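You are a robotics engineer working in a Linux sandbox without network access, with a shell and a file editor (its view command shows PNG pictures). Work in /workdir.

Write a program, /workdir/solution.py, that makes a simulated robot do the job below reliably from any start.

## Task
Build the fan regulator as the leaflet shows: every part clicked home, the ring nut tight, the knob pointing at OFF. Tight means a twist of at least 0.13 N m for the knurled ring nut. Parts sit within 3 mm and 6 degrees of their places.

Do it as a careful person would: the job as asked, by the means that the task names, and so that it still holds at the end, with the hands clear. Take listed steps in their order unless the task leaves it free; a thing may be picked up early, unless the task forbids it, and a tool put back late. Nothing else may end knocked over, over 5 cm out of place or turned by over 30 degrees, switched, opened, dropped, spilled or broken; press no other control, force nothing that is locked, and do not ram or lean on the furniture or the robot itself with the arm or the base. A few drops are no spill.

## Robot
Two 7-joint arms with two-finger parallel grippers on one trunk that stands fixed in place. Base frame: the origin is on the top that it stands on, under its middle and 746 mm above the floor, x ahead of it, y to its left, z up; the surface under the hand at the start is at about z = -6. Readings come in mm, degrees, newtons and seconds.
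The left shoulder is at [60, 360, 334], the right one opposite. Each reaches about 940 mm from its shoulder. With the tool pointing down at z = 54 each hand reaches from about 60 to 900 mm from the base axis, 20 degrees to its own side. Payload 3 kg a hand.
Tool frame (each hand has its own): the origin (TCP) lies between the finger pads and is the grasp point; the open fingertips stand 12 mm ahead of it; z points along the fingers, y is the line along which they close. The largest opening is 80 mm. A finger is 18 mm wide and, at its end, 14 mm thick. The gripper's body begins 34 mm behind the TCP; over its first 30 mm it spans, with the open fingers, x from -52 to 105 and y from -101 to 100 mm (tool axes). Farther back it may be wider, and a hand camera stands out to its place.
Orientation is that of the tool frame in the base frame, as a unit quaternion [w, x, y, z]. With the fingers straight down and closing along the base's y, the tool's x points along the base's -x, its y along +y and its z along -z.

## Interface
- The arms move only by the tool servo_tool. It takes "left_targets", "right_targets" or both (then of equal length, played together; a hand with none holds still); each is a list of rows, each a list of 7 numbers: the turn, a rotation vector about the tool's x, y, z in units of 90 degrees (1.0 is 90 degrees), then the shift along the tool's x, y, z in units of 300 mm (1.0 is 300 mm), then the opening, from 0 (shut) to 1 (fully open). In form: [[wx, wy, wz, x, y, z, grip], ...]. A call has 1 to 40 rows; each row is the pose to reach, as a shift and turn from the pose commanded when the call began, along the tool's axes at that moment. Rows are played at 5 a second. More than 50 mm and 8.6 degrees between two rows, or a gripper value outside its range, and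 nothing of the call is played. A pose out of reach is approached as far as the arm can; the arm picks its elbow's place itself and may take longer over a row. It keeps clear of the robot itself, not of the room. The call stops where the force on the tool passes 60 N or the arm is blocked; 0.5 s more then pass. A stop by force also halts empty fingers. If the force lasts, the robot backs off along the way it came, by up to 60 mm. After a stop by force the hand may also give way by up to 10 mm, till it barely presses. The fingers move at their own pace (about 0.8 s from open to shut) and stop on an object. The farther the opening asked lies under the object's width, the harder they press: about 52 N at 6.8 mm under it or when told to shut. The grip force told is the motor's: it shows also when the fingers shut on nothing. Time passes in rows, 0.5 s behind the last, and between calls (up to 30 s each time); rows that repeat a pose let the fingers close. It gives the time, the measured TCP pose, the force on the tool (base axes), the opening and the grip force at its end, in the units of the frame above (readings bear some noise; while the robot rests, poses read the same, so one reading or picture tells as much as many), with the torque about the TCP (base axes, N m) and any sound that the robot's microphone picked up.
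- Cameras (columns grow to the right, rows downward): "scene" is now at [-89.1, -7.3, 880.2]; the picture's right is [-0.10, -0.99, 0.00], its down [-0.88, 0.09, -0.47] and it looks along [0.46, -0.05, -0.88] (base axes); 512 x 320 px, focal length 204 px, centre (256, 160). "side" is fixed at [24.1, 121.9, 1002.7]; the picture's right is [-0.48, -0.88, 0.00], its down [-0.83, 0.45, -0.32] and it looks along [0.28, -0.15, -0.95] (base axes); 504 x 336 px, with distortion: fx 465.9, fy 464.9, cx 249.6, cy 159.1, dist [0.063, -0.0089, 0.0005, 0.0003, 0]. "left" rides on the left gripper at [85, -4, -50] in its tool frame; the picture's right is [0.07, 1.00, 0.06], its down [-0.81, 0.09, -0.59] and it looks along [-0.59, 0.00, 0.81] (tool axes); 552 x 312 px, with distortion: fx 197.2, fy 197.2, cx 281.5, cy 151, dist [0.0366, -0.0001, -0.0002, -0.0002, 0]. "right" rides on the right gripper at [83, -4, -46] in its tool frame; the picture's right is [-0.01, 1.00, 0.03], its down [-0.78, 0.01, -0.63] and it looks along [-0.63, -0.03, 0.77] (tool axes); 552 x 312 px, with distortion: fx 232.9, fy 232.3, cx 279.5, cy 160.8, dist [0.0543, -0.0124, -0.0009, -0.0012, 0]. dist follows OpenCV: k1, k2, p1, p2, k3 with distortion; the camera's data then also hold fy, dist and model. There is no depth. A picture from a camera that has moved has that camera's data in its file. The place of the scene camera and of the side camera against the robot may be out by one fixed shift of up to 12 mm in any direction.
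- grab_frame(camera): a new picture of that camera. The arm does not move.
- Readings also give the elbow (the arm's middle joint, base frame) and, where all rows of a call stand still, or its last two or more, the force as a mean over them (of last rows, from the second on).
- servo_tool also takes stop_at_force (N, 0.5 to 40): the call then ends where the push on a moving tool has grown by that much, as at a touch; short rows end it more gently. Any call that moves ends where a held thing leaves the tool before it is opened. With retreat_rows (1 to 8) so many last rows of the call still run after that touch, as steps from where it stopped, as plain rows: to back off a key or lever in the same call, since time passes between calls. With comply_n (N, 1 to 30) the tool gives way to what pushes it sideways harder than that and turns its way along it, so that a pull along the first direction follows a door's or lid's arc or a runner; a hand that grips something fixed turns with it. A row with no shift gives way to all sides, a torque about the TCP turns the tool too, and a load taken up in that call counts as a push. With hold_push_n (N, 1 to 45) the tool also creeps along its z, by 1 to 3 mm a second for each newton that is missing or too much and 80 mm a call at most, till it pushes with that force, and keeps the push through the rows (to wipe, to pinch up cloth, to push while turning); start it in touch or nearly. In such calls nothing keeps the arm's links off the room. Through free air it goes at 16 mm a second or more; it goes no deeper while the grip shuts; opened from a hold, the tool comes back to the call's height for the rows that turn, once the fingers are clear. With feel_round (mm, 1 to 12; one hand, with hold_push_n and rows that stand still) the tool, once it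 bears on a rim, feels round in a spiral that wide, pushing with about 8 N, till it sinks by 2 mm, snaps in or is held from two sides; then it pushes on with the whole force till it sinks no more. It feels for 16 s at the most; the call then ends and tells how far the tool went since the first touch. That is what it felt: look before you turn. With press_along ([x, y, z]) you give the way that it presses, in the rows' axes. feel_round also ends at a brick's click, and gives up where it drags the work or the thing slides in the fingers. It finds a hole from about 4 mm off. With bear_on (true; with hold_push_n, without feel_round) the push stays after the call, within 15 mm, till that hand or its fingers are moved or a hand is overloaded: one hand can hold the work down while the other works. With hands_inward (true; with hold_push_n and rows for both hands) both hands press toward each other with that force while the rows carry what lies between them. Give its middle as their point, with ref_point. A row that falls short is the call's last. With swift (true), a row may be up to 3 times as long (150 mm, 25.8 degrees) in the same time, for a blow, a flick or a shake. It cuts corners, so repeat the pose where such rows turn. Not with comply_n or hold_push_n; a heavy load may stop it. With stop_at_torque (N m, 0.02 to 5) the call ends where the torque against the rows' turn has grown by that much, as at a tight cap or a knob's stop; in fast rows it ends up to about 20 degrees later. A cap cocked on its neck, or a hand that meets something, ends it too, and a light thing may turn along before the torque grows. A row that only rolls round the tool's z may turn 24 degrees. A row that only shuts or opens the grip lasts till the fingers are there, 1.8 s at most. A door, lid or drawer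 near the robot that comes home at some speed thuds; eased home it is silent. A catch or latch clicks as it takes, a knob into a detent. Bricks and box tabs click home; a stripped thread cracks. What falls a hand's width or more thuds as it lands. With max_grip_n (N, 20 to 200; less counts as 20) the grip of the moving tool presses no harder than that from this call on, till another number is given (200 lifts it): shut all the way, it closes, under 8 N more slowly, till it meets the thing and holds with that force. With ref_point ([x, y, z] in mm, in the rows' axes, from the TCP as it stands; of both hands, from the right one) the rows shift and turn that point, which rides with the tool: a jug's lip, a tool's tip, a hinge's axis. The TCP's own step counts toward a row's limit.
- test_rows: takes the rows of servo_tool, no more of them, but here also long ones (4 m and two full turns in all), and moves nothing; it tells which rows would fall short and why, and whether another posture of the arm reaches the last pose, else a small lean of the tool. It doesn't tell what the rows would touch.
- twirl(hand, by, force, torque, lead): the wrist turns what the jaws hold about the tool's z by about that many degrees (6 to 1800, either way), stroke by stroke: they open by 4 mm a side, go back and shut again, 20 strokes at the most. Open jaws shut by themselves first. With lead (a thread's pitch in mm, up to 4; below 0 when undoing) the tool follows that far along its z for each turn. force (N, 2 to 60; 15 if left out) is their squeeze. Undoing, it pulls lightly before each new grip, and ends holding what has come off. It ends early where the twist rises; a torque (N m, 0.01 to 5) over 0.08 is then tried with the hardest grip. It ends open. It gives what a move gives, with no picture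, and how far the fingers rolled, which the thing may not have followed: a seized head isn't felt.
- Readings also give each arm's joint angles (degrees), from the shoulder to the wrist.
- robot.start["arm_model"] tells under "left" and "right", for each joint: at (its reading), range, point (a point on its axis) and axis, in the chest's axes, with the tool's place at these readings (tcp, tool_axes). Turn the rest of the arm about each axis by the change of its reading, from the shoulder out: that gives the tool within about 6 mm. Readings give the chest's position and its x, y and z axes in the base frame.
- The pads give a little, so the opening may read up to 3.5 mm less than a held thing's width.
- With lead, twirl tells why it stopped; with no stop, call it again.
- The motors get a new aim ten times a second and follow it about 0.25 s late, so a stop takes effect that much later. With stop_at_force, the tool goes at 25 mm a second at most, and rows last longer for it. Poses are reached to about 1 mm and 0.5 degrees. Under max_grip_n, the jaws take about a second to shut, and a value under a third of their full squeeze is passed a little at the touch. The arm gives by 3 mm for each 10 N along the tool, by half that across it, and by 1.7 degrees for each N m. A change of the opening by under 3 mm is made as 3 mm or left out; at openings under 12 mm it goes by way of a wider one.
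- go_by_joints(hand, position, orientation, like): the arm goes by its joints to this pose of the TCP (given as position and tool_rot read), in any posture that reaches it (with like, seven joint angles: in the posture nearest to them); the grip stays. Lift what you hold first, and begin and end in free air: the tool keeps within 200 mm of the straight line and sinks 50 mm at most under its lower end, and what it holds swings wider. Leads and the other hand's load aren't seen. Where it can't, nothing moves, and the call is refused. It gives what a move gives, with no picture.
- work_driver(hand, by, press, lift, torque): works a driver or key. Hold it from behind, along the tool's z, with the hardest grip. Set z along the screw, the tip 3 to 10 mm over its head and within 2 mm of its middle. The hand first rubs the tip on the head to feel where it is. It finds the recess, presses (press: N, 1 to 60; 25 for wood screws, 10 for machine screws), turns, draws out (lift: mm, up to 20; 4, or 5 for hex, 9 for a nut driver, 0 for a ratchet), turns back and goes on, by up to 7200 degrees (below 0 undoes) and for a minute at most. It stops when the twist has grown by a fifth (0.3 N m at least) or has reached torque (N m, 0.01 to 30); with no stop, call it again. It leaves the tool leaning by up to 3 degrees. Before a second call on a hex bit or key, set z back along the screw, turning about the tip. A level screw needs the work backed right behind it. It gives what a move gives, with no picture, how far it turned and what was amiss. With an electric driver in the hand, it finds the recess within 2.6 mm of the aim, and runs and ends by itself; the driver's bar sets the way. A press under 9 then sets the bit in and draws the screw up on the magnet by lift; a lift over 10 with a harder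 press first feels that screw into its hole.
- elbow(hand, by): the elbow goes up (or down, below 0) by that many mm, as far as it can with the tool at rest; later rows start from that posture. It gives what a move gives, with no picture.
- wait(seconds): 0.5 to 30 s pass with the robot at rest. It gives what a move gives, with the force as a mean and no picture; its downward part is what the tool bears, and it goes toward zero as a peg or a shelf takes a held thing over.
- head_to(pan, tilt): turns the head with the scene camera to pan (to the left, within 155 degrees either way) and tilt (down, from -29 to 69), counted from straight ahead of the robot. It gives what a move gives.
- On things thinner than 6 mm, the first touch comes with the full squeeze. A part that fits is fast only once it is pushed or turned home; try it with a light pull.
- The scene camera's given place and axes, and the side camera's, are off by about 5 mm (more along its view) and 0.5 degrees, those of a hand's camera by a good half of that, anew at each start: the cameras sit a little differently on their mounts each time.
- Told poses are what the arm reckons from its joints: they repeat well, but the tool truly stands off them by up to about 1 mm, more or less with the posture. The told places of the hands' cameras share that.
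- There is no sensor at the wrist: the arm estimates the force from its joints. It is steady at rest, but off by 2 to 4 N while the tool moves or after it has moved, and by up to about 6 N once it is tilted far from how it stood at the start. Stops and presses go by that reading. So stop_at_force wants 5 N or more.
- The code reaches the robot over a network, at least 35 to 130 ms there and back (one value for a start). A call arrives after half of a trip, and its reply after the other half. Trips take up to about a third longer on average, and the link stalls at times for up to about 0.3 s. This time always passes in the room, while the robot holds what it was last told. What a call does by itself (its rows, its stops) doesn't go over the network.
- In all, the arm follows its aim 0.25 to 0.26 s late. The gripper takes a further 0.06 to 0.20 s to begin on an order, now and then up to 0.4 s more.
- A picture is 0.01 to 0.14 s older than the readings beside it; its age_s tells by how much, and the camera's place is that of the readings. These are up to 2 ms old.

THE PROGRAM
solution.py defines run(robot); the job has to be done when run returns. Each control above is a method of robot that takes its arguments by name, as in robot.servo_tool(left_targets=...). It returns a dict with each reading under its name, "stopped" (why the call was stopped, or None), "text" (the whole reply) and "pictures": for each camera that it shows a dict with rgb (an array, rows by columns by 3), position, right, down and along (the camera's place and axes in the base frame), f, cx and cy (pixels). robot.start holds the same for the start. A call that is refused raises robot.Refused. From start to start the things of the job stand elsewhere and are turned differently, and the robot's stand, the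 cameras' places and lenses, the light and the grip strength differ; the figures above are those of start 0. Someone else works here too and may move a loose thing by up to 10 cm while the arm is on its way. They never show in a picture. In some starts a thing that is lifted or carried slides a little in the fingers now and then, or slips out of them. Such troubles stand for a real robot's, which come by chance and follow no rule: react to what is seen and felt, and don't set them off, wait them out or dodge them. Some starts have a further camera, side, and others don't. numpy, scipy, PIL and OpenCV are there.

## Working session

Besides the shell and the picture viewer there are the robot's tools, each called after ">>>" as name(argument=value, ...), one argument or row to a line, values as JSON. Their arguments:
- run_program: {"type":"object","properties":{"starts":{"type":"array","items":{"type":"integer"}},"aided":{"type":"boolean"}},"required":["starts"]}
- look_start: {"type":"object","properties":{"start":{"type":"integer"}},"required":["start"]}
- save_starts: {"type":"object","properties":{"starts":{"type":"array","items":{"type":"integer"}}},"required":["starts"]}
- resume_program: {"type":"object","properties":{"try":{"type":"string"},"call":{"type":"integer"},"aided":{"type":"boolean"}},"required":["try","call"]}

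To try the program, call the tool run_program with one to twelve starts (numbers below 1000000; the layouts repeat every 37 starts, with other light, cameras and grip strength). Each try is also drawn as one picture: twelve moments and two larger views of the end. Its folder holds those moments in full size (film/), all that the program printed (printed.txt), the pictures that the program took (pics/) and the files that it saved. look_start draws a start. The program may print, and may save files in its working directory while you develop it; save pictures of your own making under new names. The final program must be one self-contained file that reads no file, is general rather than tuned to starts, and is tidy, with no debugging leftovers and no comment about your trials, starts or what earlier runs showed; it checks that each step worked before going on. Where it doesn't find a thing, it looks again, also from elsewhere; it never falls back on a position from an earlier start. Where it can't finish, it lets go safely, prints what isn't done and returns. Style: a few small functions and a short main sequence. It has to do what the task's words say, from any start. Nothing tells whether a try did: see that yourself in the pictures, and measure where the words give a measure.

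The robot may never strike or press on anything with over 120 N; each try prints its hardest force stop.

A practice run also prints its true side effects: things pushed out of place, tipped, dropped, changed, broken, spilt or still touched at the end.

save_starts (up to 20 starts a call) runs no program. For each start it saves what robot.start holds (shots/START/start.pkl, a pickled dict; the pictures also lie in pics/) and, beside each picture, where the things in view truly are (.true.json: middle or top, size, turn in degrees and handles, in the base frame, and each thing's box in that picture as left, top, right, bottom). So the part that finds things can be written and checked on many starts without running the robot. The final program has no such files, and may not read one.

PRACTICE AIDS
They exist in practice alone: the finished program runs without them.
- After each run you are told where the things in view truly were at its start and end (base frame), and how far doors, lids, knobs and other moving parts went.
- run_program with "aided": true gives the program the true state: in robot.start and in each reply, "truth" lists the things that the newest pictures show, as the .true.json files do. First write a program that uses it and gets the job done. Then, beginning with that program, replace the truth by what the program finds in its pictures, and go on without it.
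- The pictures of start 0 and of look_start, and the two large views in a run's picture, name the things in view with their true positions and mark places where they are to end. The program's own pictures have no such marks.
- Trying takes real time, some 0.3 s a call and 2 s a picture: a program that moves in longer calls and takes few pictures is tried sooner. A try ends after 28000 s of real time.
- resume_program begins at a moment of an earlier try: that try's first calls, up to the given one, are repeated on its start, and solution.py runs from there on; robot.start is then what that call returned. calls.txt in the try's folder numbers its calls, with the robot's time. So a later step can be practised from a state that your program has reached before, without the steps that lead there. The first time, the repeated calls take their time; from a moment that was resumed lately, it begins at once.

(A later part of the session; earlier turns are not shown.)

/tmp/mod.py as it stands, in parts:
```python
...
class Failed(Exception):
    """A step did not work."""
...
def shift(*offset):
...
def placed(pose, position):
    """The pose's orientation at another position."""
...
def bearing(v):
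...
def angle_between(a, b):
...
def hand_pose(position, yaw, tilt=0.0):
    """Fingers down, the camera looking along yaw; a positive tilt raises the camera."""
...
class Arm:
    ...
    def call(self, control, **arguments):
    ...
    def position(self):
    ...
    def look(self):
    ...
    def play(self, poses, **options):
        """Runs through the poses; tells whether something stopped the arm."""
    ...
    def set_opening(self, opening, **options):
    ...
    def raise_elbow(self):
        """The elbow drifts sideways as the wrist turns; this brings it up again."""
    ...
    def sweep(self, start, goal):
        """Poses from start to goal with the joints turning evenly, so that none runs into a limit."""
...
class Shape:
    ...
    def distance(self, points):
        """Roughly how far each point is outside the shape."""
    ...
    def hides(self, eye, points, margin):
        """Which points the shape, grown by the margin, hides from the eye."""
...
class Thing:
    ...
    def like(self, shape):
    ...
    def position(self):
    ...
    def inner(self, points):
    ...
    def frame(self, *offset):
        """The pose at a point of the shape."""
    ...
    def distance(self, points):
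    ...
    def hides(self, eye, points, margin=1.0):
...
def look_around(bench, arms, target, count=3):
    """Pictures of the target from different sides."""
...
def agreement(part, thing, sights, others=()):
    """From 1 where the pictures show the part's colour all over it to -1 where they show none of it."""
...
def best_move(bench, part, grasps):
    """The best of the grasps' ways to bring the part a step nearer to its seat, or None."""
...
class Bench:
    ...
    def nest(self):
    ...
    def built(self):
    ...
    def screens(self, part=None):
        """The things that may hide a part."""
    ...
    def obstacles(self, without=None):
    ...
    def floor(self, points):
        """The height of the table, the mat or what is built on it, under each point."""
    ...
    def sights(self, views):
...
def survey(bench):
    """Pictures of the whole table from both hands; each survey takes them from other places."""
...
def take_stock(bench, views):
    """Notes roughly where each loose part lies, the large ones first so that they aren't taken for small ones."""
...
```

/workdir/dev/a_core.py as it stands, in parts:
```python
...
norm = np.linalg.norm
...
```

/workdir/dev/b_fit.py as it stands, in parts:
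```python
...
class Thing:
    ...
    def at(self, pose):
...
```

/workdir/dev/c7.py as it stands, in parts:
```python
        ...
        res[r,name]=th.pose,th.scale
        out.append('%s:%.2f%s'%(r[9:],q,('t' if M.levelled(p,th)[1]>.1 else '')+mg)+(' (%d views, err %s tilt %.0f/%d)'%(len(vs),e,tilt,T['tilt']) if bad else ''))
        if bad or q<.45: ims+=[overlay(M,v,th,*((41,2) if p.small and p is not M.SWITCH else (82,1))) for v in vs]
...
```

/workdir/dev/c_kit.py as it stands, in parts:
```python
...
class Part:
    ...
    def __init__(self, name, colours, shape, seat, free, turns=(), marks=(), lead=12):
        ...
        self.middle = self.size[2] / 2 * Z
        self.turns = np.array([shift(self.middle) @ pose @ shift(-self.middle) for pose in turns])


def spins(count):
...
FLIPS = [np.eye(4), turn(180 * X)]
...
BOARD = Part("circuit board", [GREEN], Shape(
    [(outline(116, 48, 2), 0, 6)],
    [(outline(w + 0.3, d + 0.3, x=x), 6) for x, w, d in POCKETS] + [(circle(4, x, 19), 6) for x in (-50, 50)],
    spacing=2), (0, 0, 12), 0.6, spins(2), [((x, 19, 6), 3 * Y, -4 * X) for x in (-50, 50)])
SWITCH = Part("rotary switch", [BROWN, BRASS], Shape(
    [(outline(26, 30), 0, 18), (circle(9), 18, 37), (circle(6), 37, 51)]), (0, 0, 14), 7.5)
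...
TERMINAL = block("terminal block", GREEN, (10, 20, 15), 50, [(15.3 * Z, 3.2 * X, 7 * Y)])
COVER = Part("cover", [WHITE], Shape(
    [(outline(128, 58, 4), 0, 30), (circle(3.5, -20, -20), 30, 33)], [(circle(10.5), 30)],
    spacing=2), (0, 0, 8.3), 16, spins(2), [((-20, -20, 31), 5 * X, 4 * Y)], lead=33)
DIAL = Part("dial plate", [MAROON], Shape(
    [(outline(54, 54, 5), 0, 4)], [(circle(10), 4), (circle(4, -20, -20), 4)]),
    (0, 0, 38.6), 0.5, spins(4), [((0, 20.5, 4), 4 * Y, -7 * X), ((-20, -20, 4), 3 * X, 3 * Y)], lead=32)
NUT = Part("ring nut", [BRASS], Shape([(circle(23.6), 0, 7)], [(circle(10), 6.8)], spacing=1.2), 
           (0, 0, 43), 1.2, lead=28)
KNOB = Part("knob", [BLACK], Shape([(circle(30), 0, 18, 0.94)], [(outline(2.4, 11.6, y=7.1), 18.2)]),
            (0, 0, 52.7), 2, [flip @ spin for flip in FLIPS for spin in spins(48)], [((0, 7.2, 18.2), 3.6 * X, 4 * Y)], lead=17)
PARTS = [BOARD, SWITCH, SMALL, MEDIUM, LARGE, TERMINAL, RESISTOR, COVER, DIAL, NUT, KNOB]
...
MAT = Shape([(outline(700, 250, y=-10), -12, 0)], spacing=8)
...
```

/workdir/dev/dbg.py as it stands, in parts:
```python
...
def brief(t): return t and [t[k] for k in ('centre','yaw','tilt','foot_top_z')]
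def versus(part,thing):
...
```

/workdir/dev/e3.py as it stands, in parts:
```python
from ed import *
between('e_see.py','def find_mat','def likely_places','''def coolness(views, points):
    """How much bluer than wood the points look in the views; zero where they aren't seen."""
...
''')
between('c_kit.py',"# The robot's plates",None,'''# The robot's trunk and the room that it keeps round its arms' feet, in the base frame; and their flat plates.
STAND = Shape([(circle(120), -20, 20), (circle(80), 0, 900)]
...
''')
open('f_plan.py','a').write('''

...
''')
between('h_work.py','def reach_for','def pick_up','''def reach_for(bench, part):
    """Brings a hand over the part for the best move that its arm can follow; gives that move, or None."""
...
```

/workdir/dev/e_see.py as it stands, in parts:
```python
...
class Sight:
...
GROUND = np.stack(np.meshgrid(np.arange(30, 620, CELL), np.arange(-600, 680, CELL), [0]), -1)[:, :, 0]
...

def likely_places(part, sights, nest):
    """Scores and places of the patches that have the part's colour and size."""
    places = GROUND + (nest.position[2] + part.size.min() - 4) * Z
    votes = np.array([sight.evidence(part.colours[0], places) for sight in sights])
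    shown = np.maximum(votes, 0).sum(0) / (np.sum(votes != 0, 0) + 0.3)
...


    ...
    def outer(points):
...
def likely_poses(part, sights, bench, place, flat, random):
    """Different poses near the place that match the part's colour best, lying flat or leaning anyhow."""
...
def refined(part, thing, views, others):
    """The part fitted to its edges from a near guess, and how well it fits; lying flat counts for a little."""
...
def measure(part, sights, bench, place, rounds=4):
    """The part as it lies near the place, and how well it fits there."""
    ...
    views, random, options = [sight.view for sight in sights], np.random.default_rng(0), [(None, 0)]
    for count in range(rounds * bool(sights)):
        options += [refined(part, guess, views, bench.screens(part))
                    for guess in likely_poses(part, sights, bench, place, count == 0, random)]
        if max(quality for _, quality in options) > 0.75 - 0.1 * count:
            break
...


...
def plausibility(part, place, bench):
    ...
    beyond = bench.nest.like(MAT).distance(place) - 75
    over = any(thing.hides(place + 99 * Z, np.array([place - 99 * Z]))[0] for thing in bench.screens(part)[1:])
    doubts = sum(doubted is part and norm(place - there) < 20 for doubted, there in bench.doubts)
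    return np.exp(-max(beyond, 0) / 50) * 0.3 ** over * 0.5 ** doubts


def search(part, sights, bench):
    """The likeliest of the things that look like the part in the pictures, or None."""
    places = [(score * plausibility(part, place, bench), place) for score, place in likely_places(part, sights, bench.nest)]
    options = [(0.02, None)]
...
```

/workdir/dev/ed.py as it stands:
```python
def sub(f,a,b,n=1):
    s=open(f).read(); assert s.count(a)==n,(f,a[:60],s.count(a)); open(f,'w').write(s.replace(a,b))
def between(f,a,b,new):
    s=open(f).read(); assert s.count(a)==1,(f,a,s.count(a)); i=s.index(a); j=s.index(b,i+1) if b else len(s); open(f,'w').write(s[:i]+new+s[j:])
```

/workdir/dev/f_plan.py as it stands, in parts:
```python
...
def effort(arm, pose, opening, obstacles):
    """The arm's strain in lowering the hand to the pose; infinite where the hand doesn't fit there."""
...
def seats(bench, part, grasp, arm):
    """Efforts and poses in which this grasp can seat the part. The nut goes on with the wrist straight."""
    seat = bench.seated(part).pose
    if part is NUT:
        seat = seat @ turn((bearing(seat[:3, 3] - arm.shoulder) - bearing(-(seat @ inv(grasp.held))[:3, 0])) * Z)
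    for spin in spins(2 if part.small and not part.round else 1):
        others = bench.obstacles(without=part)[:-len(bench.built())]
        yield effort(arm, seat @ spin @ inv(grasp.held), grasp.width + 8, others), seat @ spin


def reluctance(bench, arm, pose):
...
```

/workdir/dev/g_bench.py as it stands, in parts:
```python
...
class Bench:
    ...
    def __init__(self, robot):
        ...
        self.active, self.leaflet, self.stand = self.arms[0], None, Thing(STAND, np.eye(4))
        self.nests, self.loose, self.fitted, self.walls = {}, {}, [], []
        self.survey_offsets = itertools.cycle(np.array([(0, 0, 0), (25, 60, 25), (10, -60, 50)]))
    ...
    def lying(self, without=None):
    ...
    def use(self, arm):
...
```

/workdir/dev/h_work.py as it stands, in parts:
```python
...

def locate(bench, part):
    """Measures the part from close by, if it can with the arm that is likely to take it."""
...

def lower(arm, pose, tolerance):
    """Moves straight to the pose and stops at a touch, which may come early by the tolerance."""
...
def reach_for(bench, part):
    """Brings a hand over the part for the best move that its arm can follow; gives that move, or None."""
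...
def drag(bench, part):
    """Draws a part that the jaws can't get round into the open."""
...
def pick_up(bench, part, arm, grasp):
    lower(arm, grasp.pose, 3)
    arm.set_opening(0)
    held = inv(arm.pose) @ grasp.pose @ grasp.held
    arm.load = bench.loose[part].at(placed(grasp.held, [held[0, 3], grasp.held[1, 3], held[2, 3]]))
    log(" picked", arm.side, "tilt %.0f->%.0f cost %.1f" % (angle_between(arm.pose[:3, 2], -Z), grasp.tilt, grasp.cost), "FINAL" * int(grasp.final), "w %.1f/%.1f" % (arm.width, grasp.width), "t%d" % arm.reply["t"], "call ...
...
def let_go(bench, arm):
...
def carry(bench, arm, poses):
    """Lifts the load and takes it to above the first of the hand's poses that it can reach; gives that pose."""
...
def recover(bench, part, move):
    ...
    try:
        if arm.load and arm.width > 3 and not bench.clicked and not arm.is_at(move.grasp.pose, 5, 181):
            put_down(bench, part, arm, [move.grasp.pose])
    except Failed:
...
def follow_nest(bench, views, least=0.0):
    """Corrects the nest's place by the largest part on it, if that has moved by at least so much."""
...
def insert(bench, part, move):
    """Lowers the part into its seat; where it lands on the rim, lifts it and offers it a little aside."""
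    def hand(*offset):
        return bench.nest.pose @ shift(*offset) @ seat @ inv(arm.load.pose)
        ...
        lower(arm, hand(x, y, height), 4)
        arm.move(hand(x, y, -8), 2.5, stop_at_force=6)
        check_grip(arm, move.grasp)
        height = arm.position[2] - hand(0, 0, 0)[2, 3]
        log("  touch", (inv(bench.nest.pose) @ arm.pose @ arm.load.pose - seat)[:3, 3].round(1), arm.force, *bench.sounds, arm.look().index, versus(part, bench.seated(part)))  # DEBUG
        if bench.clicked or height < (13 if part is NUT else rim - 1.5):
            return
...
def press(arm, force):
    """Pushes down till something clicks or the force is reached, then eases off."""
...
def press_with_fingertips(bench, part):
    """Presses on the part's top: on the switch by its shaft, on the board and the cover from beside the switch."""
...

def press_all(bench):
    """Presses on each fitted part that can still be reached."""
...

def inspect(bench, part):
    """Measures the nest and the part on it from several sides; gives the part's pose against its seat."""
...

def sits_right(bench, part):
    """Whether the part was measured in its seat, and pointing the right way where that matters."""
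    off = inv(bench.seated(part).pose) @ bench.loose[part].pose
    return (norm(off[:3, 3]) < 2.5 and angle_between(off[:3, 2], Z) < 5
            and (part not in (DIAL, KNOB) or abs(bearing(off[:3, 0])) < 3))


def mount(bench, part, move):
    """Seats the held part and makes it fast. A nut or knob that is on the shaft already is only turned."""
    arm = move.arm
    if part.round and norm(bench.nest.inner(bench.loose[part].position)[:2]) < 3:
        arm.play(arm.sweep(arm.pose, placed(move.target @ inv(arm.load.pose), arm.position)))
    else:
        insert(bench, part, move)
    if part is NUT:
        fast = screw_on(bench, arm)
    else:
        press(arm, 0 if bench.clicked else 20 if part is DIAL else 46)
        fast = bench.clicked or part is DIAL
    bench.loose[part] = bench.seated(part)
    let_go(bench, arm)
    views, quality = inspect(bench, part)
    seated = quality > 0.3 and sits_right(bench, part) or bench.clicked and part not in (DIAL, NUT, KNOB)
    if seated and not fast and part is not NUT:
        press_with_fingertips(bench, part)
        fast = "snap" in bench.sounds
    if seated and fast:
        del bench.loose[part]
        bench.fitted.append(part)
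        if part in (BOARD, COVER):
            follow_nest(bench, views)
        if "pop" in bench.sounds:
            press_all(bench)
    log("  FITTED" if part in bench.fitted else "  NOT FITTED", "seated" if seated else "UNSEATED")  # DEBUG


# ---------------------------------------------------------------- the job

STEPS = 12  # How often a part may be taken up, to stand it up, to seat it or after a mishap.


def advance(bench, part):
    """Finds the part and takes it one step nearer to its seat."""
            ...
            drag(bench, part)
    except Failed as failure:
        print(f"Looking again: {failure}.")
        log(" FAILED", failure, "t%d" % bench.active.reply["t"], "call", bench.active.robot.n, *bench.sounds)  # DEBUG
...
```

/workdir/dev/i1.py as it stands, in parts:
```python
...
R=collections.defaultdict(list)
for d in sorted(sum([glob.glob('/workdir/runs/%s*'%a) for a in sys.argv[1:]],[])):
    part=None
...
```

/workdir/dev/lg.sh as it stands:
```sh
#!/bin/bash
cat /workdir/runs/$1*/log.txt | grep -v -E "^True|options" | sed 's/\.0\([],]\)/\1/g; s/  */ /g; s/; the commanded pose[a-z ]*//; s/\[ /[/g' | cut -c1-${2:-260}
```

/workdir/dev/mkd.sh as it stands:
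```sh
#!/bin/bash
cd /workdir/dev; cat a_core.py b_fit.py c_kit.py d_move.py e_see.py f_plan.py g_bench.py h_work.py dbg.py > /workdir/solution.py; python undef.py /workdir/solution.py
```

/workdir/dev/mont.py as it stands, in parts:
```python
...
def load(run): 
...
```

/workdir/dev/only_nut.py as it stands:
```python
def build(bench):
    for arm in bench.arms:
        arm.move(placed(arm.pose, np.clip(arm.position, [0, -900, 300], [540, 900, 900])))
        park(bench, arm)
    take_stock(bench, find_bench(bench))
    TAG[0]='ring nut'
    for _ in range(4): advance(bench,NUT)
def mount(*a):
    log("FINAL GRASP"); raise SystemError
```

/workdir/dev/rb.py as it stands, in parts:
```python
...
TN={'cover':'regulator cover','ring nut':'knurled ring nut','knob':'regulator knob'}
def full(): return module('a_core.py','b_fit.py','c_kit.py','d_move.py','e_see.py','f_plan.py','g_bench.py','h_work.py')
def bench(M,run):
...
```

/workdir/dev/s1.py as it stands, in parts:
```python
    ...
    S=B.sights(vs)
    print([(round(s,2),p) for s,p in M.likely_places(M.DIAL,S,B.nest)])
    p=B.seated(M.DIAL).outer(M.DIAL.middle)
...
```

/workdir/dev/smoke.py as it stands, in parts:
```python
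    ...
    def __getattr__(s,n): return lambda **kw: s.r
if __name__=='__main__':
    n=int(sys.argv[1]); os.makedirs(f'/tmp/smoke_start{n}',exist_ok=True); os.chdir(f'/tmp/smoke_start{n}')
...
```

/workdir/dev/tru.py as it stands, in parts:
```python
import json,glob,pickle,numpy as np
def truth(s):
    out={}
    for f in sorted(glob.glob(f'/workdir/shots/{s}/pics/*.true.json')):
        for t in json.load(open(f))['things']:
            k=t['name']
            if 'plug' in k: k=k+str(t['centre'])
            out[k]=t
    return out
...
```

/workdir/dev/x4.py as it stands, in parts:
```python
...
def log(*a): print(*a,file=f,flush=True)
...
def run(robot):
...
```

```bash
cd /workdir/dev && python - <<'E'
from ed import *
H='h_work.py'
sub(H,'''    """Lowers the part into its seat; where it lands on the rim, lifts it and offers it a little aside."""
''','''    """Lowers the part into its seat, or the nut to just over its thread.

    Where the part lands on the rim, it is lifted and offered a little aside.
    """
''')
sub(H,"        arm.move(hand(x, y, -8), 2.5, stop_at_force=6)\n","        arm.move(hand(x, y, 13.5 if part is NUT else -8), 2.5, stop_at_force=6)\n")
sub(H,"height < (13 if part is NUT else rim - 1.5)","height < (16.5 if part is NUT else rim - 1.5)")
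between(H,"def press_all(bench):","def inspect(",'''def mend(bench):
    """After something was heard to pop loose, presses on each fitted part that can still be reached."""
    hidden = {COVER: set(PARTS[:PARTS.index(COVER)]) - {SWITCH}, DIAL: {COVER}, NUT: {NUT}, KNOB: {SWITCH}}
    bench.sounds.clear()
    for part in bench.fitted:
        if not any(part in hidden.get(other, ()) for other in bench.fitted):
            press_with_fingertips(bench, part)


def screw_on(bench, arm):
    """Lets the nut settle on its thread and turns it down till it withstands about twice the twist asked for."""
    axis, lead, stops = arm.position.copy(), 1.5 * arm.load.scale, 0
    lowest = (bench.seated(NUT).pose @ inv(arm.load.pose))[2, 3] + 0.8
    axis[2] = min(axis[2], lowest + 8)
    for _ in range(20):
        arm.set_opening(NUT.size[0] + 10)
        pose, opening = hand_pose(axis, bearing(-arm.pose[:3, 0])), arm.opening
        if "pop" in bench.sounds:
            mend(bench)
            arm.opening = opening
            carry(bench, arm, [pose])
        arm.raise_elbow()
        lower(arm, pose, 5)
        reply = arm.call("twirl", hand=arm.side, by=300, force=30, torque=0.25, lead=lead)
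        log("  twirl", reply.get("fingers rolled"), (reply["stopped"] or "")[-30:], arm.position - axis, arm.force, arm.joints[2], *arm.sounds, arm.look().index, brief(tru(NUT)))  # DEBUG
        stops = stops + 1 if "torque asked for" in (reply["stopped"] or "") else 0
        if stops > 1 and reply["fingers rolled"] < 90:
            return True
        axis[2] = max(axis[2] - lead * reply.get("fingers rolled", 0) / 360, lowest)
    return False


''')
between(H,"def sits_right(","# ---------------------------------------------------------------- the job",'''def sits_right(bench, part):
    """Whether the part was measured in its seat and pointing the right way."""
    off = inv(bench.seated(part).pose) @ bench.loose[part].pose
    yaw = 0 if part is NUT else min(abs(bearing((off @ spin)[:3, 0])) for spin in part.ways_round)
    return norm(off[:3, 3]) < 2.5 and angle_between(off[:3, 2], Z) < 3.5 and yaw < 3


def confirm(bench, part, fast):
    """Looks whether the part is in its seat, presses it home if it isn't fast yet, and notes it as fitted."""
    views, quality = inspect(bench, part)
    seated = quality > 0.3 and sits_right(bench, part) or bench.clicked and part not in (DIAL, NUT, KNOB)
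    if seated and not fast and part is not NUT:
        press_with_fingertips(bench, part)
        fast = "snap" in bench.sounds
    if seated and fast:
        del bench.loose[part]
        bench.fitted.append(part)
        if part in (BOARD, COVER):
            follow_nest(bench, views)
        if "pop" in bench.sounds:
            mend(bench)
    log("  FITTED" if part in bench.fitted else "  NOT FITTED", "seated" if seated else "UNSEATED")  # DEBUG


def mount(bench, part, move):
    """Seats the held part and makes it fast. A nut or knob that is on the shaft already is only turned."""
    arm = move.arm
    if part.round and norm(bench.nest.inner(bench.loose[part].position)[:2]) < 3:
        arm.play(arm.sweep(arm.pose, placed(move.target @ inv(arm.load.pose), arm.position)))
    else:
        insert(bench, part, move)
    if part is NUT:
        fast = screw_on(bench, arm)
    else:
        press(arm, 0 if bench.clicked else 20 if part is DIAL else 46)
        fast = bench.clicked or part is DIAL
    bench.loose[part] = bench.seated(part)
    let_go(bench, arm)
    confirm(bench, part, fast)


''')
between(H,"def advance(","    except Failed as failure:\n        print(f\"Looking",'''def look_again(bench, part):
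    """Looks over the nest and the whole table for a part that was lost."""
    views = look_around(bench, [bench.active], bench.nest.outer((42 if COVER in bench.fitted else 20) * Z))
    follow_nest(bench, views)
    take_stock(bench, views + survey(bench))
    if part not in bench.loose:
        raise Failed(f"the {part.name} is not in sight")


def advance(bench, part):
    """Finds the part and takes it one step nearer to its seat."""
    move, lost = None, part not in bench.loose
    try:
        if lost:
            look_again(bench, part)
        locate(bench, part)
        if lost and part not in (DIAL, NUT) and sits_right(bench, part):
            confirm(bench, part, bench.clicked)
        elif move := reach_for(bench, part):
            pick_up(bench, part, move.arm, move.grasp)
            (mount if move.grasp.final else stage)(bench, part, move)
        else:
            drag(bench, part)
''')
sub('c_kit.py',"""        self.turns = np.array(""","""        self.ways_round = spins(2 if self.small and not self.round else 1)
        self.turns = np.array(""")
sub('f_plan.py',"""    for spin in spins(2 if part.small and not part.round else 1):
        others = bench.obstacles(without=part)[:-len(bench.built())]
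        yield effort(arm, seat @ spin @ inv(grasp.held), grasp.width + 8, others), seat @ spin
""","""    others = bench.obstacles(without=part)[:-len(bench.built())]
    for spin in part.ways_round:
        yield (10 if part is NUT else 3) * effort(arm, seat @ spin @ inv(grasp.held), grasp.width + 8, others), seat @ spin
""")
sub('e_see.py',"""def likely_places(part, sights, nest):""","""def likely_places(part, sights, bench):""")
sub('e_see.py',"""    places = GROUND + (nest.position[2] + part.size.min() - 4) * Z
""","""    places = GROUND + (cv2.dilate(bench.floor(GROUND), np.ones((3, 3)))[..., None] + 0.8 * part.size.min()) * Z
""")
sub('e_see.py',"in likely_places(part, sights, bench.nest)]","in likely_places(part, sights, bench)]")
E
python --version; sed -i 's/S,B.nest)\]/S,B)]/' s1.py; export OMP_NUM_THREADS=1; python s1.py | grep -v "^\[array"; grep -l take_stock *.py | tr '\n' ' '; cat c13.py
```

```text
Python 3.13.15
[(np.float64(0.17), array([333. ,   6. ,  46.6]))]
0.7835924679907811 [-0.13  0.12 -0.23] [-4.04  0.62 -3.94] 0.3111418173582113
[(np.float64(0.16), array([333. ,   6. ,  46.6]))]
0.6657026371530135 [ 0.   -0.18 -0.38] [-3.88  0.33 -4.08] 0.27699051616347836
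[(np.float64(0.14), array([330. ,   6. ,  46.6]))]
0.5914515814849395 [ 0.06 -0.36 -0.39] [-3.9   0.5  -4.25] 0.2266660286514361
c11.py g_bench.py h_work.py only_nut.py from c11 import *
ims=[]
for r,name in eval(sys.argv[1]):
    r=[x for x in ALL if x.endswith('start%d'%r)][0]
    V,B=bench(r); vs=[v for v in V if v.tag=='survey']; S=B.sights(vs); p=getattr(M,name); T=vs[-1].T[TN.get(p.name,p.name)]; c=np.array(T['centre'],float); print(r,name,c,B.nest.inner(c))
    row=[]
    for s in S:
        if M.in_sight(s.view,c[None])[0]:
            s.evidence(p.colours[0],c[None]); u=s.view.project(c); A=np.array([[2,0,90-2*u[0]],[0,2,90-2*u[1]]])
            row+=[gam(cv2.warpAffine(s.view.rgb,A,(180,180)),.8),cv2.warpAffine(np.repeat(((s.maps[p.colours[0]]+1)*127).astype(np.uint8)[...,None],3,2),A,(180,180))]
    ims+=(row+[np.zeros((180,180,3),np.uint8)]*8)[:8]
mont(ims,8)
```

```bash
cd /workdir/dev && export OMP_NUM_THREADS=1 && python - <<'E'
from ed import *
sub('e_see.py',"""    for count in range(rounds * bool(sights)):
        options += [refined(part, guess, views, bench.screens(part))
                    for guess in likely_poses(part, sights, bench, place, count == 0, random)]
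""","""    seat = bench.seated(part)
    for count in range(rounds * bool(sights)):
        guesses = likely_poses(part, sights, bench, place, count == 0, random)
        if count == 0 and norm((place - seat.position)[:2]) < 20:
            guesses += [seat.at(seat.frame(height * Z)) for height in (1, 5, 9)]
        options += [refined(part, guess, views, bench.screens(part)) for guess in guesses]
""")
E
cat > s2.py <<'E'
from rb import *
import glob,multiprocessing as mp,re
np.set_printoptions(precision=1,suppress=True)
def job(run):
    M=full(); M.log=lambda *a:None; M.versus=lambda *a:''; V,survey,B=bench(M,run); out=[run]; T=TR.truth(int(run.split('start')[1])%37); T={**T,**survey[-1].T}
    M.take_stock(B,survey)
    for p in M.PARTS:
        t=T.get(TN.get(p.name,p.name)); th=B.loose.get(p)
        e=np.linalg.norm(th.outer(p.shape.high[2]/2*M.Z)-t['centre']) if th and t else 999
        if e>8: out.append('%s %.0f;'%(p.name,e))
    out.append('| seated:'); log=open('/workdir/runs/%s/log.txt'%run).read(); B.loose={}
    for k,p in enumerate(M.PARTS):
        m=re.search(r'inspect (\d+)',log[log.index('\n'+p.name+' t'):]); i=int(m.group(1)); vs=V[i:i+3]
        if vs[0].tag!=p.name: continue
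        B.fitted=M.PARTS[:k]; B.active=vs[0].arm; M.follow_nest(B,vs); S=B.sights(vs); th=M.search(p,S,B)
        if th is None: out.append(p.name[:5]+':none'); continue
        th,q=M.measure(p,S,B,th.outer(p.middle)); B.loose={p:th}
        out.append('%s:%.2f%s'%(p.name[:5],q,'' if M.sits_right(B,p) else '!%.0f'%np.linalg.norm(th.position-B.seated(p).position))); B.loose={}
    return ' '.join(out)
if __name__=='__main__':
    runs=sorted(d.split('/')[-1] for d in glob.glob('/workdir/runs/%s*'%sys.argv[1]))
    with mp.Pool(os.cpu_count()) as P:
        for o in P.imap(job,runs): print(o,flush=True)
E
nproc; time timeout 560 python s2.py 030
```

```text
1
030_start10 | seated: circu:0.76 rotar:0.40!212 small:0.70 mediu:0.74 large:0.64 termi:0.69 ceram:0.52!185 cover:0.50!188 ring :0.39!263 knob:0.47multiprocessing.pool.RemoteTraceback: 
"""
Traceback (most recent call last):
  File "/workdir/dev/s2.py", line 18, in job
    out.append('%s:%.2f%s'%(p.name[:5],q,'' if M.sits_right(B,p) else '!%.0f'%np.linalg.norm(th.position-B.seated(p).position))); B.loose={}
                                               ~~~~~~~~~~~~^^^^^
  File "/tmp/mod.py", line 1573, in sits_right
    off = inv(bench.seated(part).pose) @ bench.loose[part].pose
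                                         ^^^^^^^^^^^^^^^^^^^^^^
AttributeError: 'NoneType' object has no attribute 'pose'
"""

The above exception was the direct cause of the following exception:

Traceback (most recent call last):
  File "/workdir/dev/s2.py", line 23, in <module>
    for o in P.imap(job,runs): print(o,flush=True)
             ~~~~~~^^^^^^^^^^
AttributeError: 'NoneType' object has no attribute 'pose'

real	0m49.377s
user	1m34.019s
sys	0m1.787s
```

```bash
cd /workdir/dev && export OMP_NUM_THREADS=1 && python - <<'E'
from ed import *
sub('e_see.py',"""    over = any(thing.hides(place + 99 * Z, np.array([place - 99 * Z]))[0] for thing in bench.screens(part)[1:])
""","""    others = bench.lying(part) + ([] if part in bench.handled else bench.built())
    over = any(thing.hides(place + 99 * Z, np.array([place - 99 * Z]))[0] for thing in others)
""")
sub('g_bench.py',"self.nests, self.loose, self.fitted, self.walls = {}, {}, [], []","self.nests, self.loose, self.handled, self.fitted, self.walls = {}, {}, set(), [], []")
sub('h_work.py',"""    arm.set_opening(0)
    held =""","""    arm.set_opening(0)
    bench.handled.add(part)
    held =""")
sub('s2.py',"B.loose={}\n    for k","stock=dict(B.loose)\n    for k")
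sub('s2.py',"S=B.sights(vs); th=M.search(p,S,B)","B.handled={p}; B.loose={o:t for o,t in stock.items() if o not in M.PARTS[:k+1] and o.size.prod()>p.size.prod()}; S=B.sights(vs); th=M.search(p,S,B)")
sub('s2.py',"th,q=M.measure(p,S,B,th.outer(p.middle)); B.loose={p:th}","t2,q=M.measure(p,S,B,th.outer(p.middle)); th=t2 or th; B.loose={p:th}")
sub('s2.py',"mp.Pool(os.cpu_count())","mp.Pool(2)")
E
time timeout 570 python s2.py 030
```

```text
030_start10 | seated: circu:0.76 rotar:0.40!212 small:0.70 mediu:0.74 large:0.64 termi:0.69 ceram:0.66!152 cover:0.78 ring :0.39!263 knob:0.47
030_start14 | seated: circu:0.86 rotar:0.42!268 small:0.76 mediu:0.74 large:0.79 termi:none ceram:none cover:0.78 dial :0.79 ring :0.68 knob:0.50
030_start15 | seated: circu:0.82 rotar:0.31!258 small:0.67 mediu:0.78 large:0.77 termi:0.73 ceram:none cover:0.80 dial :0.73 ring :0.33!258 knob:0.49
030_start16 | seated: circu:0.89 rotar:0.38!265 small:none mediu:0.75 large:0.00!474 termi:0.73 ceram:0.77!187 cover:0.86 dial :0.80 ring :0.47!161 knob:0.49
030_start17 medium capacitor 12; ring nut 336; | seated: circu:0.87 rotar:0.45!150 small:0.66 mediu:0.81 large:0.63 termi:none ceram:none cover:0.83 dial :0.73 ring :0.45!246 knob:0.59
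030_start18 | seated: circu:0.89 rotar:none small:0.78 mediu:0.83 large:0.00!471 termi:0.75 ceram:0.41!207 cover:0.86 dial :0.78 ring :0.83 knob:0.46
030_start19 | seated: circu:0.90 rotar:0.00!298 small:0.72 mediu:0.75 large:0.79!19 termi:0.71 ceram:none cover:0.76 dial :0.78 ring :0.66 knob:0.56
030_start2 | seated: circu:0.87 rotar:0.45!192 small:0.72 mediu:0.73 large:0.73!133 termi:none ceram:none cover:0.83 dial :0.78 ring :0.63!162 knob:0.40!284
030_start4 | seated: circu:0.85 rotar:0.49!245 small:0.73 mediu:0.76 large:0.82 termi:0.63 ceram:0.81!263 cover:0.79 dial :0.78 ring :0.57 knob:0.45
030_start5 | seated: circu:0.85 rotar:0.00!259 small:0.76 mediu:0.62 large:0.67 termi:none ceram:none cover:0.77 dial :0.63 ring :0.80 knob:0.41
030_start6 | seated: circu:0.90 rotar:0.00!261 small:0.61 mediu:0.74 large:none termi:0.68 ceram:0.41!324 cover:0.81 dial :0.76 ring :0.54!164 knob:0.61!4
030_start8 | seated: circu:0.85 rotar:0.00!218 small:0.76 mediu:0.77 large:0.83 termi:0.72 ceram:none cover:0.86 dial :0.85 knob:0.51
real	4m34.689s
user	8m49.272s
sys	0m6.824s
```

```bash
cd /workdir/dev && export OMP_NUM_THREADS=1 OPENBLAS_NUM_THREADS=1 && grep -m2 -E "stock (ring|medium)" ../runs/030_start17/log.txt; cat > s3.py <<'E'
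from rb import *
import glob,multiprocessing as mp,re
np.set_printoptions(precision=1,suppress=True)
def job(run):
    M=full(); M.log=lambda *a:None; M.versus=lambda *a:''; V,survey,B=bench(M,run); pos=[run[9:]+' +']; neg=['   -']; prev=None
    log=open('/workdir/runs/%s/log.txt'%run).read()
    for k,p in enumerate(M.PARTS):
        m=re.search(r'inspect (\d+)',log[log.index('\n'+p.name+' t'):]); i=int(m.group(1)); vs=V[i:i+3]
        if vs[0].tag!=p.name: break
        for views,out in ((vs,pos),(prev,neg)):
            if not views: continue
            B.fitted=M.PARTS[:k]; B.active=views[0].arm; M.follow_nest(B,views); S=B.sights(views)
            th,q=M.measure(p,S,B,B.seated(p).outer(p.middle),rounds=1); B.loose={p:th}
            out.append('%s:%.0f/%.0f%s'%(p.name[:3],100*q,100*M.agreement(p,th,S,B.screens(p)),'' if M.sits_right(B,p) else '!%.0f'%np.linalg.norm(th.position-B.seated(p).position)) if th else 'none'); B.loose={}
        prev=vs
    return ' '.join(pos)+'\n'+' '.join(neg)
if __name__=='__main__':
    runs=sorted(d.split('/')[-1] for d in glob.glob('/workdir/runs/%s*'%sys.argv[1]))
    with mp.Pool(2) as P:
        for o in P.imap(job,runs): print(o,flush=True)
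E
time timeout 570 python s3.py 030
```

```text
 stock ring nut [0.05, 0.01, 0.04, 0.04] err [-0.7 -0.9 -2. ] tilt 118/60
 stock medium capacitor [0.08] err [-4.8  0.6 10.6] tilt 115/90
10 + cir:76/25 rot:62/15 sma:70/38 med:74/37 lar:64/11 ter:69/9 cer:82/17 cov:78/32
   - rot:19/-100 sma:28/-100!6 med:27/-100!5 lar:30/-98!9 ter:41/13!10 cer:33/-100!3 cov:24/-90!4
14 + cir:86/33 rot:62/21 sma:76/38 med:74/36 lar:80/3 ter:69/14 cer:86/7 cov:78/32 dia:79/38 rin:68/29 kno:50/37
   - rot:21/-100 sma:36/-100!22 med:41/-100 lar:28/-95!24 ter:32/8 cer:38/-100!22 cov:22/-97!10 dia:27/-100!6 rin:21/-80!10 kno:19/-80!5
15 + cir:82/30 rot:55/8 sma:67/27 med:77/39 lar:77/14 ter:73/29 cer:82/16 cov:80/34 dia:73/26 rin:64/39 kno:48/37
   - rot:21/-100 sma:36/-100!6 med:33/-100!4 lar:29/-96!3 ter:42/12!4 cer:34/-100 cov:26/-94!4 dia:29/-100 rin:25/-72!8 kno:24/-75!4
16 + cir:89/27 rot:62/14 sma:73/38 med:75/38 lar:76/8 ter:73/19 cer:86/11 cov:86/37 dia:80/34 rin:69/39 kno:49/37
   - rot:25/-100!5 sma:37/-100!6 med:29/-100!25 lar:36/-95!24 ter:34/1 cer:41/-100 cov:27/-91!4 dia:23/-100 rin:20/-77!9 kno:26/-91!4
17 + cir:87/26 rot:54/11 sma:66/38 med:81/29 lar:63/22 ter:73/1 cer:80/21 cov:83/37 dia:74/32 rin:63/34 kno:59/36
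   - rot:20/-100!4 sma:30/-100!7 med:32/-100!3 lar:26/-97!26 ter:29/-4!3 cer:30/-100 cov:23/-85!9 dia:20/-100!10 rin:18/-74!10 kno:24/-87!4
18 + cir:89/31 rot:58/4 sma:78/36 med:83/39 lar:67/14 ter:74/22 cer:86/16 cov:85/34 dia:78/22 rin:83/37 kno:46/37
   - rot:20/-100!5 sma:35/-100!6 med:29/-100!22 lar:27/-96 ter:47/19!11 cer:35/-100 cov:22/-91!3 dia:21/-100!10 rin:18/-74!10 kno:24/-67!4
19 + cir:90/26 rot:60/17 sma:72/27 med:75/39 lar:79/11!19 ter:71/17 cer:84/17 cov:76/38 dia:78/22 rin:66/36 kno:56/39
   - rot:20/-100!3 sma:31/-100!6 med:25/-100!8 lar:41/-97!23 ter:43/22!11 cer:30/-100!5 cov:23/-88!5 dia:22/-100!2 rin:20/-75!10 kno:26/-90!5
2 + cir:87/31 rot:67/14 sma:72/40 med:73/35 lar:73/1 ter:70/11 cer:83/17 cov:83/35 dia:78/35 rin:69/35 kno:45/22
   - rot:21/-100!3 sma:47/-100!4 med:40/-100 lar:39/-96!22 ter:36/23!15 cer:37/-100!21 cov:26/-90!11 dia:25/-98!6 rin:19/-73!10 kno:23/-97!3
4 + cir:85/25 rot:53/1 sma:73/37 med:76/38 lar:82/8 ter:63/21 cer:84/23 cov:80/35 dia:78/27 rin:57/40 kno:45/38
   - rot:19/-98!6 sma:32/-100!20 med:32/-100!18 lar:26/-97!22 ter:33/27!16 cer:28/-100!12 cov:23/-88!4 dia:22/-100!10 rin:22/-71!7 kno:24/-72!4
5 + cir:85/27 rot:54/2 sma:76/34 med:62/37 lar:67/25 ter:56/13 cer:77/21 cov:77/39 dia:63/33 rin:80/38 kno:41/36
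   - rot:20/-100!4 sma:43/-100!4 med:31/-98!5 lar:33/-94!23 ter:35/1 cer:35/-100!21 cov:28/-90!3 dia:26/-100!10 rin:19/-73!3 kno:22/-83!4
6 + cir:90/28 rot:52/5 sma:61/36 med:74/37 lar:63/17 ter:68/16 cer:76/18 cov:81/36 dia:76/33 rin:62/33!3 kno:61/40!4
   - rot:23/-100 sma:32/-100!21 med:38/-100!5 lar:30/-96 ter:28/22!28 cer:43/-100!3 cov:25/-90!5 dia:26/-100 rin:21/-72!10 kno:23/-98!2
8 + cir:85/34 rot:62/8 sma:76/38 med:77/40 lar:83/11 ter:72/18 cer:86/16 cov:86/34 dia:85/34
   - rot:22/-100!3 sma:34/-100!20 med:34/61!35 lar:31/-98!7 ter:37/30!21 cer:35/-100 cov:26/-90!5 dia:23/-100!11
real	1m51.730s
user	3m37.111s
sys	0m3.526s
```

```bash
cd /workdir/dev && python - <<'E'
from ed import *
H='h_work.py'
between(H,"def locate(bench, part):","def lower(",'''def recognise(bench, part, views, place):
    """Measures the part near the place and notes it there if it fits well enough; tells whether it does."""
    sights = bench.sights(views)
    thing, quality = measure(part, sights, bench, place)
    log(" locate", [s.view.arm.side[0] + str(s.view.index) for s in sights][::2], "q%.2f a%.2f" % (quality, agreement(part, thing, sights, bench.screens(part)) if thing else 0), versus(part, thing))  # DEBUG
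    least = max(0.36 - 0.04 * sum(doubted is part for doubted, _ in bench.doubts), 0.2)
    least += np.clip(bench.nest.like(MAT).distance(place) - 90, 0, 30) / 120
    if part is TERMINAL and bench.nest.distance(place) < 20:  # It has the board's colour.
        least = 0.5
    if quality < least or agreement(part, thing, sights, bench.screens(part)) < -0.2:
        return False
    if part is NUT and thing.pose[2, 2] < 0:
        thing = thing.at(thing.frame(2 * part.middle) @ FLIPS[1])
    rim = thing.outer(part.shape.edges[:, :3])
    gap = (rim[:, 2] - bench.floor(rim)).min()
    bench.loose[part] = thing.at(shift(-gap * Z) @ thing.pose) if abs(gap) < 2.5 else thing
    return True


def locate(bench, part):
    """Measures the part from close by, if it can with the arm that is likely to take it."""
    place, rough = bench.loose[part].outer(part.middle), best_move(bench, part, easy_grasps)
    bench.use(rough.arm if rough else bench.active)
    if not recognise(bench, part, look_around(bench, bench.arms, place), place):
        bench.doubts.append((part, place))
        raise Failed(f"the {part.name} is not where it seemed to be")


def look_again(bench, part):
    """Looks for a part that was lost: in its seat if it may have dropped there, then all over the table."""
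    seat = bench.seated(part).outer(part.middle)
    views = look_around(bench, [bench.active], seat)
    follow_nest(bench, views)
    if not (part in bench.handled and recognise(bench, part, views, seat)):
        take_stock(bench, views + survey(bench))
    if part not in bench.loose:
        raise Failed(f"the {part.name} is not in sight")


''')
s=open(H).read(); i=s.rindex("def look_again("); j=s.index("def advance("); open(H,'w').write(s[:i]+s[j:])
sub(H,"""    try:
        if arm.load and arm.width > 3""","""    try:
        arm.set_opening(arm.opening)
        if arm.load and arm.width > 3""")
E
./mkd.sh; cat only_nut.py >> ../solution.py
```

```text
unused __getattr__
unused os
```

>>> run_program(
  starts=[8,45,82],
  aided=true,
)

```text
start 8: the program ran to its end; ended at 380 s after 255 calls; force stops 0; side effects: fr nut is still touched; picture: runs/038_start8/film.png
truly, at the start (base frame, mm): dial plate middle [316.0, -251.0, 16.0], turned -165.0 degrees; circuit board middle [409.0, 209.0, 17.0], turned 108.0 degrees; rotary switch middle [261.0, 28.0, 15.0], turned 114.0 degrees; large capacitor middle [256.0, 98.0, 8.0], turned 105.0 degrees; medium capacitor middle [361.0, 103.0, 7.0], turned -163.0 degrees; small capacitor middle [252.0, -249.0, 6.0], turned 41.0 degrees; ceramic resistor middle [188.0, 92.0, -5.0], turned -85.0 degrees; terminal block middle [451.0, 140.0, 7.0], turned 4.0 degrees; regulator cover middle [338.0, -134.0, 19.0], turned -165.0 degrees; knurled ring nut middle [107.0, -251.0, -6.0], turned -89.0 degrees; regulator knob middle [151.0, -17.0, -1.0], turned 71.0 degrees; fan regulator leaflet middle [573.0, -46.0, 123.0], turned -106.0 degrees; regulator base middle [328.0, 22.0, 12.0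], turned -102.0 degrees; regulator kit board middle [319.0, 24.0, 2.0], turned -102.0 degrees
truly, at the end (base frame, mm): dial plate middle [316.0, -251.0, 16.0], turned -165.0 degrees; circuit board middle [409.0, 209.0, 17.0], turned 108.0 degrees; rotary switch middle [261.0, 28.0, 15.0], turned 114.0 degrees; large capacitor middle [256.0, 98.0, 8.0], turned 106.0 degrees; medium capacitor middle [361.0, 103.0, 7.0], turned -163.0 degrees; small capacitor middle [252.0, -249.0, 6.0], turned 40.0 degrees; ceramic resistor middle [188.0, 92.0, -5.0], turned -85.0 degrees; terminal block middle [451.0, 140.0, 7.0], turned 4.0 degrees; regulator cover middle [338.0, -134.0, 19.0], turned -165.0 degrees; knurled ring nut middle [199.0, -105.0, 6.0], turned 163.0 degrees; regulator knob middle [151.0, -17.0, -1.0], turned 71.0 degrees; regulator kit board middle [319.0, 24.0, 2.0], turned -102.0 degrees; regulator base middle [328.0, 22.0, 12.0], turned -102.0 degrees; yellow link plug middle [157.0, -441.0, -4.0], turned 62.0 degrees; fan regulator leaflet middle [573.0, -46.0, 123.0], turned -106.0 degrees; yellow link plug middle [112.0, -471.0, -4.0], turned 66.0 degrees
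Looking again: the arm was stopped on its way.
EXC

start 45: the program ran to its end; ended at 532 s after 313 calls; force stops 0; side effects: none; picture: runs/038_start45/film.png
truly, at the start (base frame, mm): dial plate middle [316.0, -251.0, 16.0], turned -165.0 degrees; circuit board middle [409.0, 209.0, 17.0], turned 108.0 degrees; rotary switch middle [261.0, 28.0, 15.0], turned 114.0 degrees; large capacitor middle [256.0, 98.0, 8.0], turned 104.0 degrees; medium capacitor middle [361.0, 103.0, 7.0], turned -163.0 degrees; small capacitor middle [252.0, -249.0, 6.0], turned 41.0 degrees; ceramic resistor middle [188.0, 95.0, -5.0], turned 95.0 degrees; terminal block middle [451.0, 140.0, 7.0], turned 4.0 degrees; regulator cover middle [338.0, -134.0, 19.0], turned -165.0 degrees; knurled ring nut middle [107.0, -251.0, -6.0], turned -89.0 degrees; regulator knob middle [151.0, -17.0, -1.0], turned 71.0 degrees; fan regulator leaflet middle [573.0, -46.0, 123.0], turned -106.0 degrees; regulator base middle [328.0, 22.0, 12.0], turned -102.0 degrees; regulator kit board middle [319.0, 24.0, 2.0], turned -102.0 degrees
truly, at the end (base frame, mm): dial plate middle [316.0, -251.0, 16.0], turned -165.0 degrees; circuit board middle [409.0, 209.0, 17.0], turned 108.0 degrees; rotary switch middle [233.0, -19.0, 15.0], turned 70.0 degrees; large capacitor middle [256.0, 98.0, 8.0], turned 106.0 degrees; medium capacitor middle [361.0, 103.0, 7.0], turned -163.0 degrees; small capacitor middle [252.0, -249.0, 6.0], turned 40.0 degrees; ceramic resistor middle [188.0, 95.0, -5.0], turned 95.0 degrees; terminal block middle [451.0, 140.0, 7.0], turned 4.0 degrees; regulator cover middle [338.0, -134.0, 19.0], turned -165.0 degrees; knurled ring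 nut middle [75.0, -220.0, -6.0], turned -89.0 degrees; regulator knob middle [151.0, -17.0, -1.0], turned 71.0 degrees
Looking again: the ring nut is not where it seemed to be.
Looking again: the ring nut is not where it seemed to be.
Looking again: the ring nut is not where it seemed to be.

start 82: the program ran to its end; ended at 290 s after 160 calls; force stops 0; side effects: fr nut is still touched; picture: runs/038_start82/film.png
truly, at the start (base frame, mm): dial plate middle [316.0, -251.0, 16.0], turned -165.0 degrees; circuit board middle [409.0, 209.0, 17.0], turned 108.0 degrees; rotary switch middle [261.0, 28.0, 15.0], turned 114.0 degrees; large capacitor middle [256.0, 98.0, 8.0], turned 105.0 degrees; medium capacitor middle [361.0, 103.0, 7.0], turned -163.0 degrees; small capacitor middle [252.0, -249.0, 6.0], turned 41.0 degrees; ceramic resistor middle [188.0, 94.0, -5.0], turned -85.0 degrees; terminal block middle [451.0, 140.0, 7.0], turned 4.0 degrees; regulator cover middle [338.0, -134.0, 19.0], turned -165.0 degrees; knurled ring nut middle [107.0, -251.0, -6.0], turned -89.0 degrees; regulator knob middle [151.0, -17.0, -1.0], turned 71.0 degrees; fan regulator leaflet middle [573.0, -46.0, 123.0], turned -106.0 degrees; regulator base middle [328.0, 22.0, 12.0], turned -102.0 degrees; regulator kit board middle [319.0, 24.0, 2.0], turned -102.0 degrees
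truly, at the end (base frame, mm): dial plate middle [316.0, -251.0, 16.0], turned -165.0 degrees; circuit board middle [409.0, 209.0, 17.0], turned 108.0 degrees; rotary switch middle [261.0, 28.0, 15.0], turned 114.0 degrees; large capacitor middle [256.0, 98.0, 8.0], turned 107.0 degrees; medium capacitor middle [361.0, 103.0, 7.0], turned -164.0 degrees; small capacitor middle [252.0, -249.0, 6.0], turned 41.0 degrees; ceramic resistor middle [188.0, 94.0, -5.0], turned -85.0 degrees; terminal block middle [451.0, 140.0, 7.0], turned 4.0 degrees; regulator cover middle [338.0, -134.0, 19.0], turned -165.0 degrees; knurled ring nut middle [200.0, -106.0, 6.0], turned 145.0 degrees; regulator knob middle [151.0, -17.0, -1.0], turned 71.0 degrees; regulator kit board middle [319.0, 24.0, 2.0], turned -102.0 degrees; regulator base middle [328.0, 22.0, 12.0], turned -102.0 degrees; yellow link plug middle [156.0, -444.0, -4.0], turned 65.0 degrees; fan regulator leaflet middle [573.0, -46.0, 123.0], turned -106.0 degrees; yellow link lead middle [189.0, -507.0, -7.0]
EXC
```

```bash
cd /workdir/dev && ./lg.sh 038 170 | grep -E "mat q|locate|DRAG|dragged|picked|FAILED|PARK|stopped"
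```

```text
mat q0.49 [328.8 23.58 -5.23] leaflet q0.35 [578.19 -49.78 155.19] [[573, -46, 123], -106, 0, [-9, 256]]
 locate ['l20', 'l22'] q0.37 a0.74 err [192.4 766.3 4.2] tilt 103/0
 FAILED the ring nut is not where it seemed to be t180 call 101
 locate ['r34', 'r36'] q0.32 a0.22 err [61.9 -198.5 7. ] tilt 94/0
 FAILED the ring nut is not where it seemed to be t278 call 160
 locate ['l48', 'l50'] q0.32 a0.53 err [193.8 765.5 8.9] tilt 91/0
 FAILED the ring nut is not where it seemed to be t396 call 233
 locate ['r62', 'r64'] q0.72 a0.71 err [-0.6 0.2 0.7] tilt 0/0 yaw 90
 DRAG right [-31.82 31.82 0. ] [-0.27 -0.03 0.45] [1.3 -1.3 1.7] 65
 dragged [-31.67 31.27 0.45] [4.8 -1.4 5.6] 66 [[75, -220, -6], -89, 0, [-9, -2]]
mat q0.45 [327.88 22.78 1.49] leaflet q0.44 [573.27 -45.81 161.95] [[573, -46, 123], -106, 0, [-9, 256]]
 locate ['r20', 'r22'] q0.73 a0.78 err [-0.2 0.6 0.6] tilt 0/0 yaw 14
 DRAG right [0. 45. 0.] [-0.16 -0.42 -0.02] [-2.2 0.6 1. ] 23
 dragged [0.44 44.68 -0.12] [-1.2 -1.8 10. ] 24 [[107, -205, -6], -89, 0, [-9, -2]]
 stopped stopped in row 13 (left hand): the arm was blocked (arm near the robot's body)[116.3 -177.5 112.4] [79.5 18.1 3.3 141.4 -6. 1. -91.5]
 FAILED the arm was stopped on its way t213 call 130
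 locate ['l38', 'l40'] q0.73 a0.98 err [-0.1 -0. 0.4] tilt 0/0 yaw -27
 picked left tilt 15->-15 cost -3.1 w 20.8/22.6 t340 call 231
 locate ['l41', 'l43'] q0.89 a0.97 err [-0.2 0.7 -0.2] tilt 0/0 yaw -44
 picked left tilt 0->0 cost -7.5 FINAL w 20.8/22.6 t380 call 255
mat q0.39 [329.2 20.14 0.79] leaflet q0.56 [574.86 -46.86 161.28] [[573, -46, 123], -106, 0, [-9, 256]]
 locate ['r20', 'r22'] q0.59 a0.78 err [-0.5 0.7 -0.2] tilt 0/0 yaw -84
 DRAG right [-31.82 31.82 0. ] [-0.14 0.41 0.18] [1.8 2. 0.5] 23
 dragged [-32.24 31.01 0.28] [3.1 -0.7 4.4] 24 [[76, -223, -6], -87, 0, [-9, -2]]
 locate ['l25', 'l27'] q0.65 a1.00 err [-0.7 -0.4 0.4] tilt 0/0 yaw -120
 picked left tilt 25->-25 cost -2.9 w 19.6/22.6 t243 call 137
 locate ['l28', 'l30'] q0.85 a0.94 err [-0.2 -0.3 0.2] tilt 0/0 yaw 21
 picked left tilt 0->0 cost -7.5 FINAL w 20.6/22.6 t290 call 160
```

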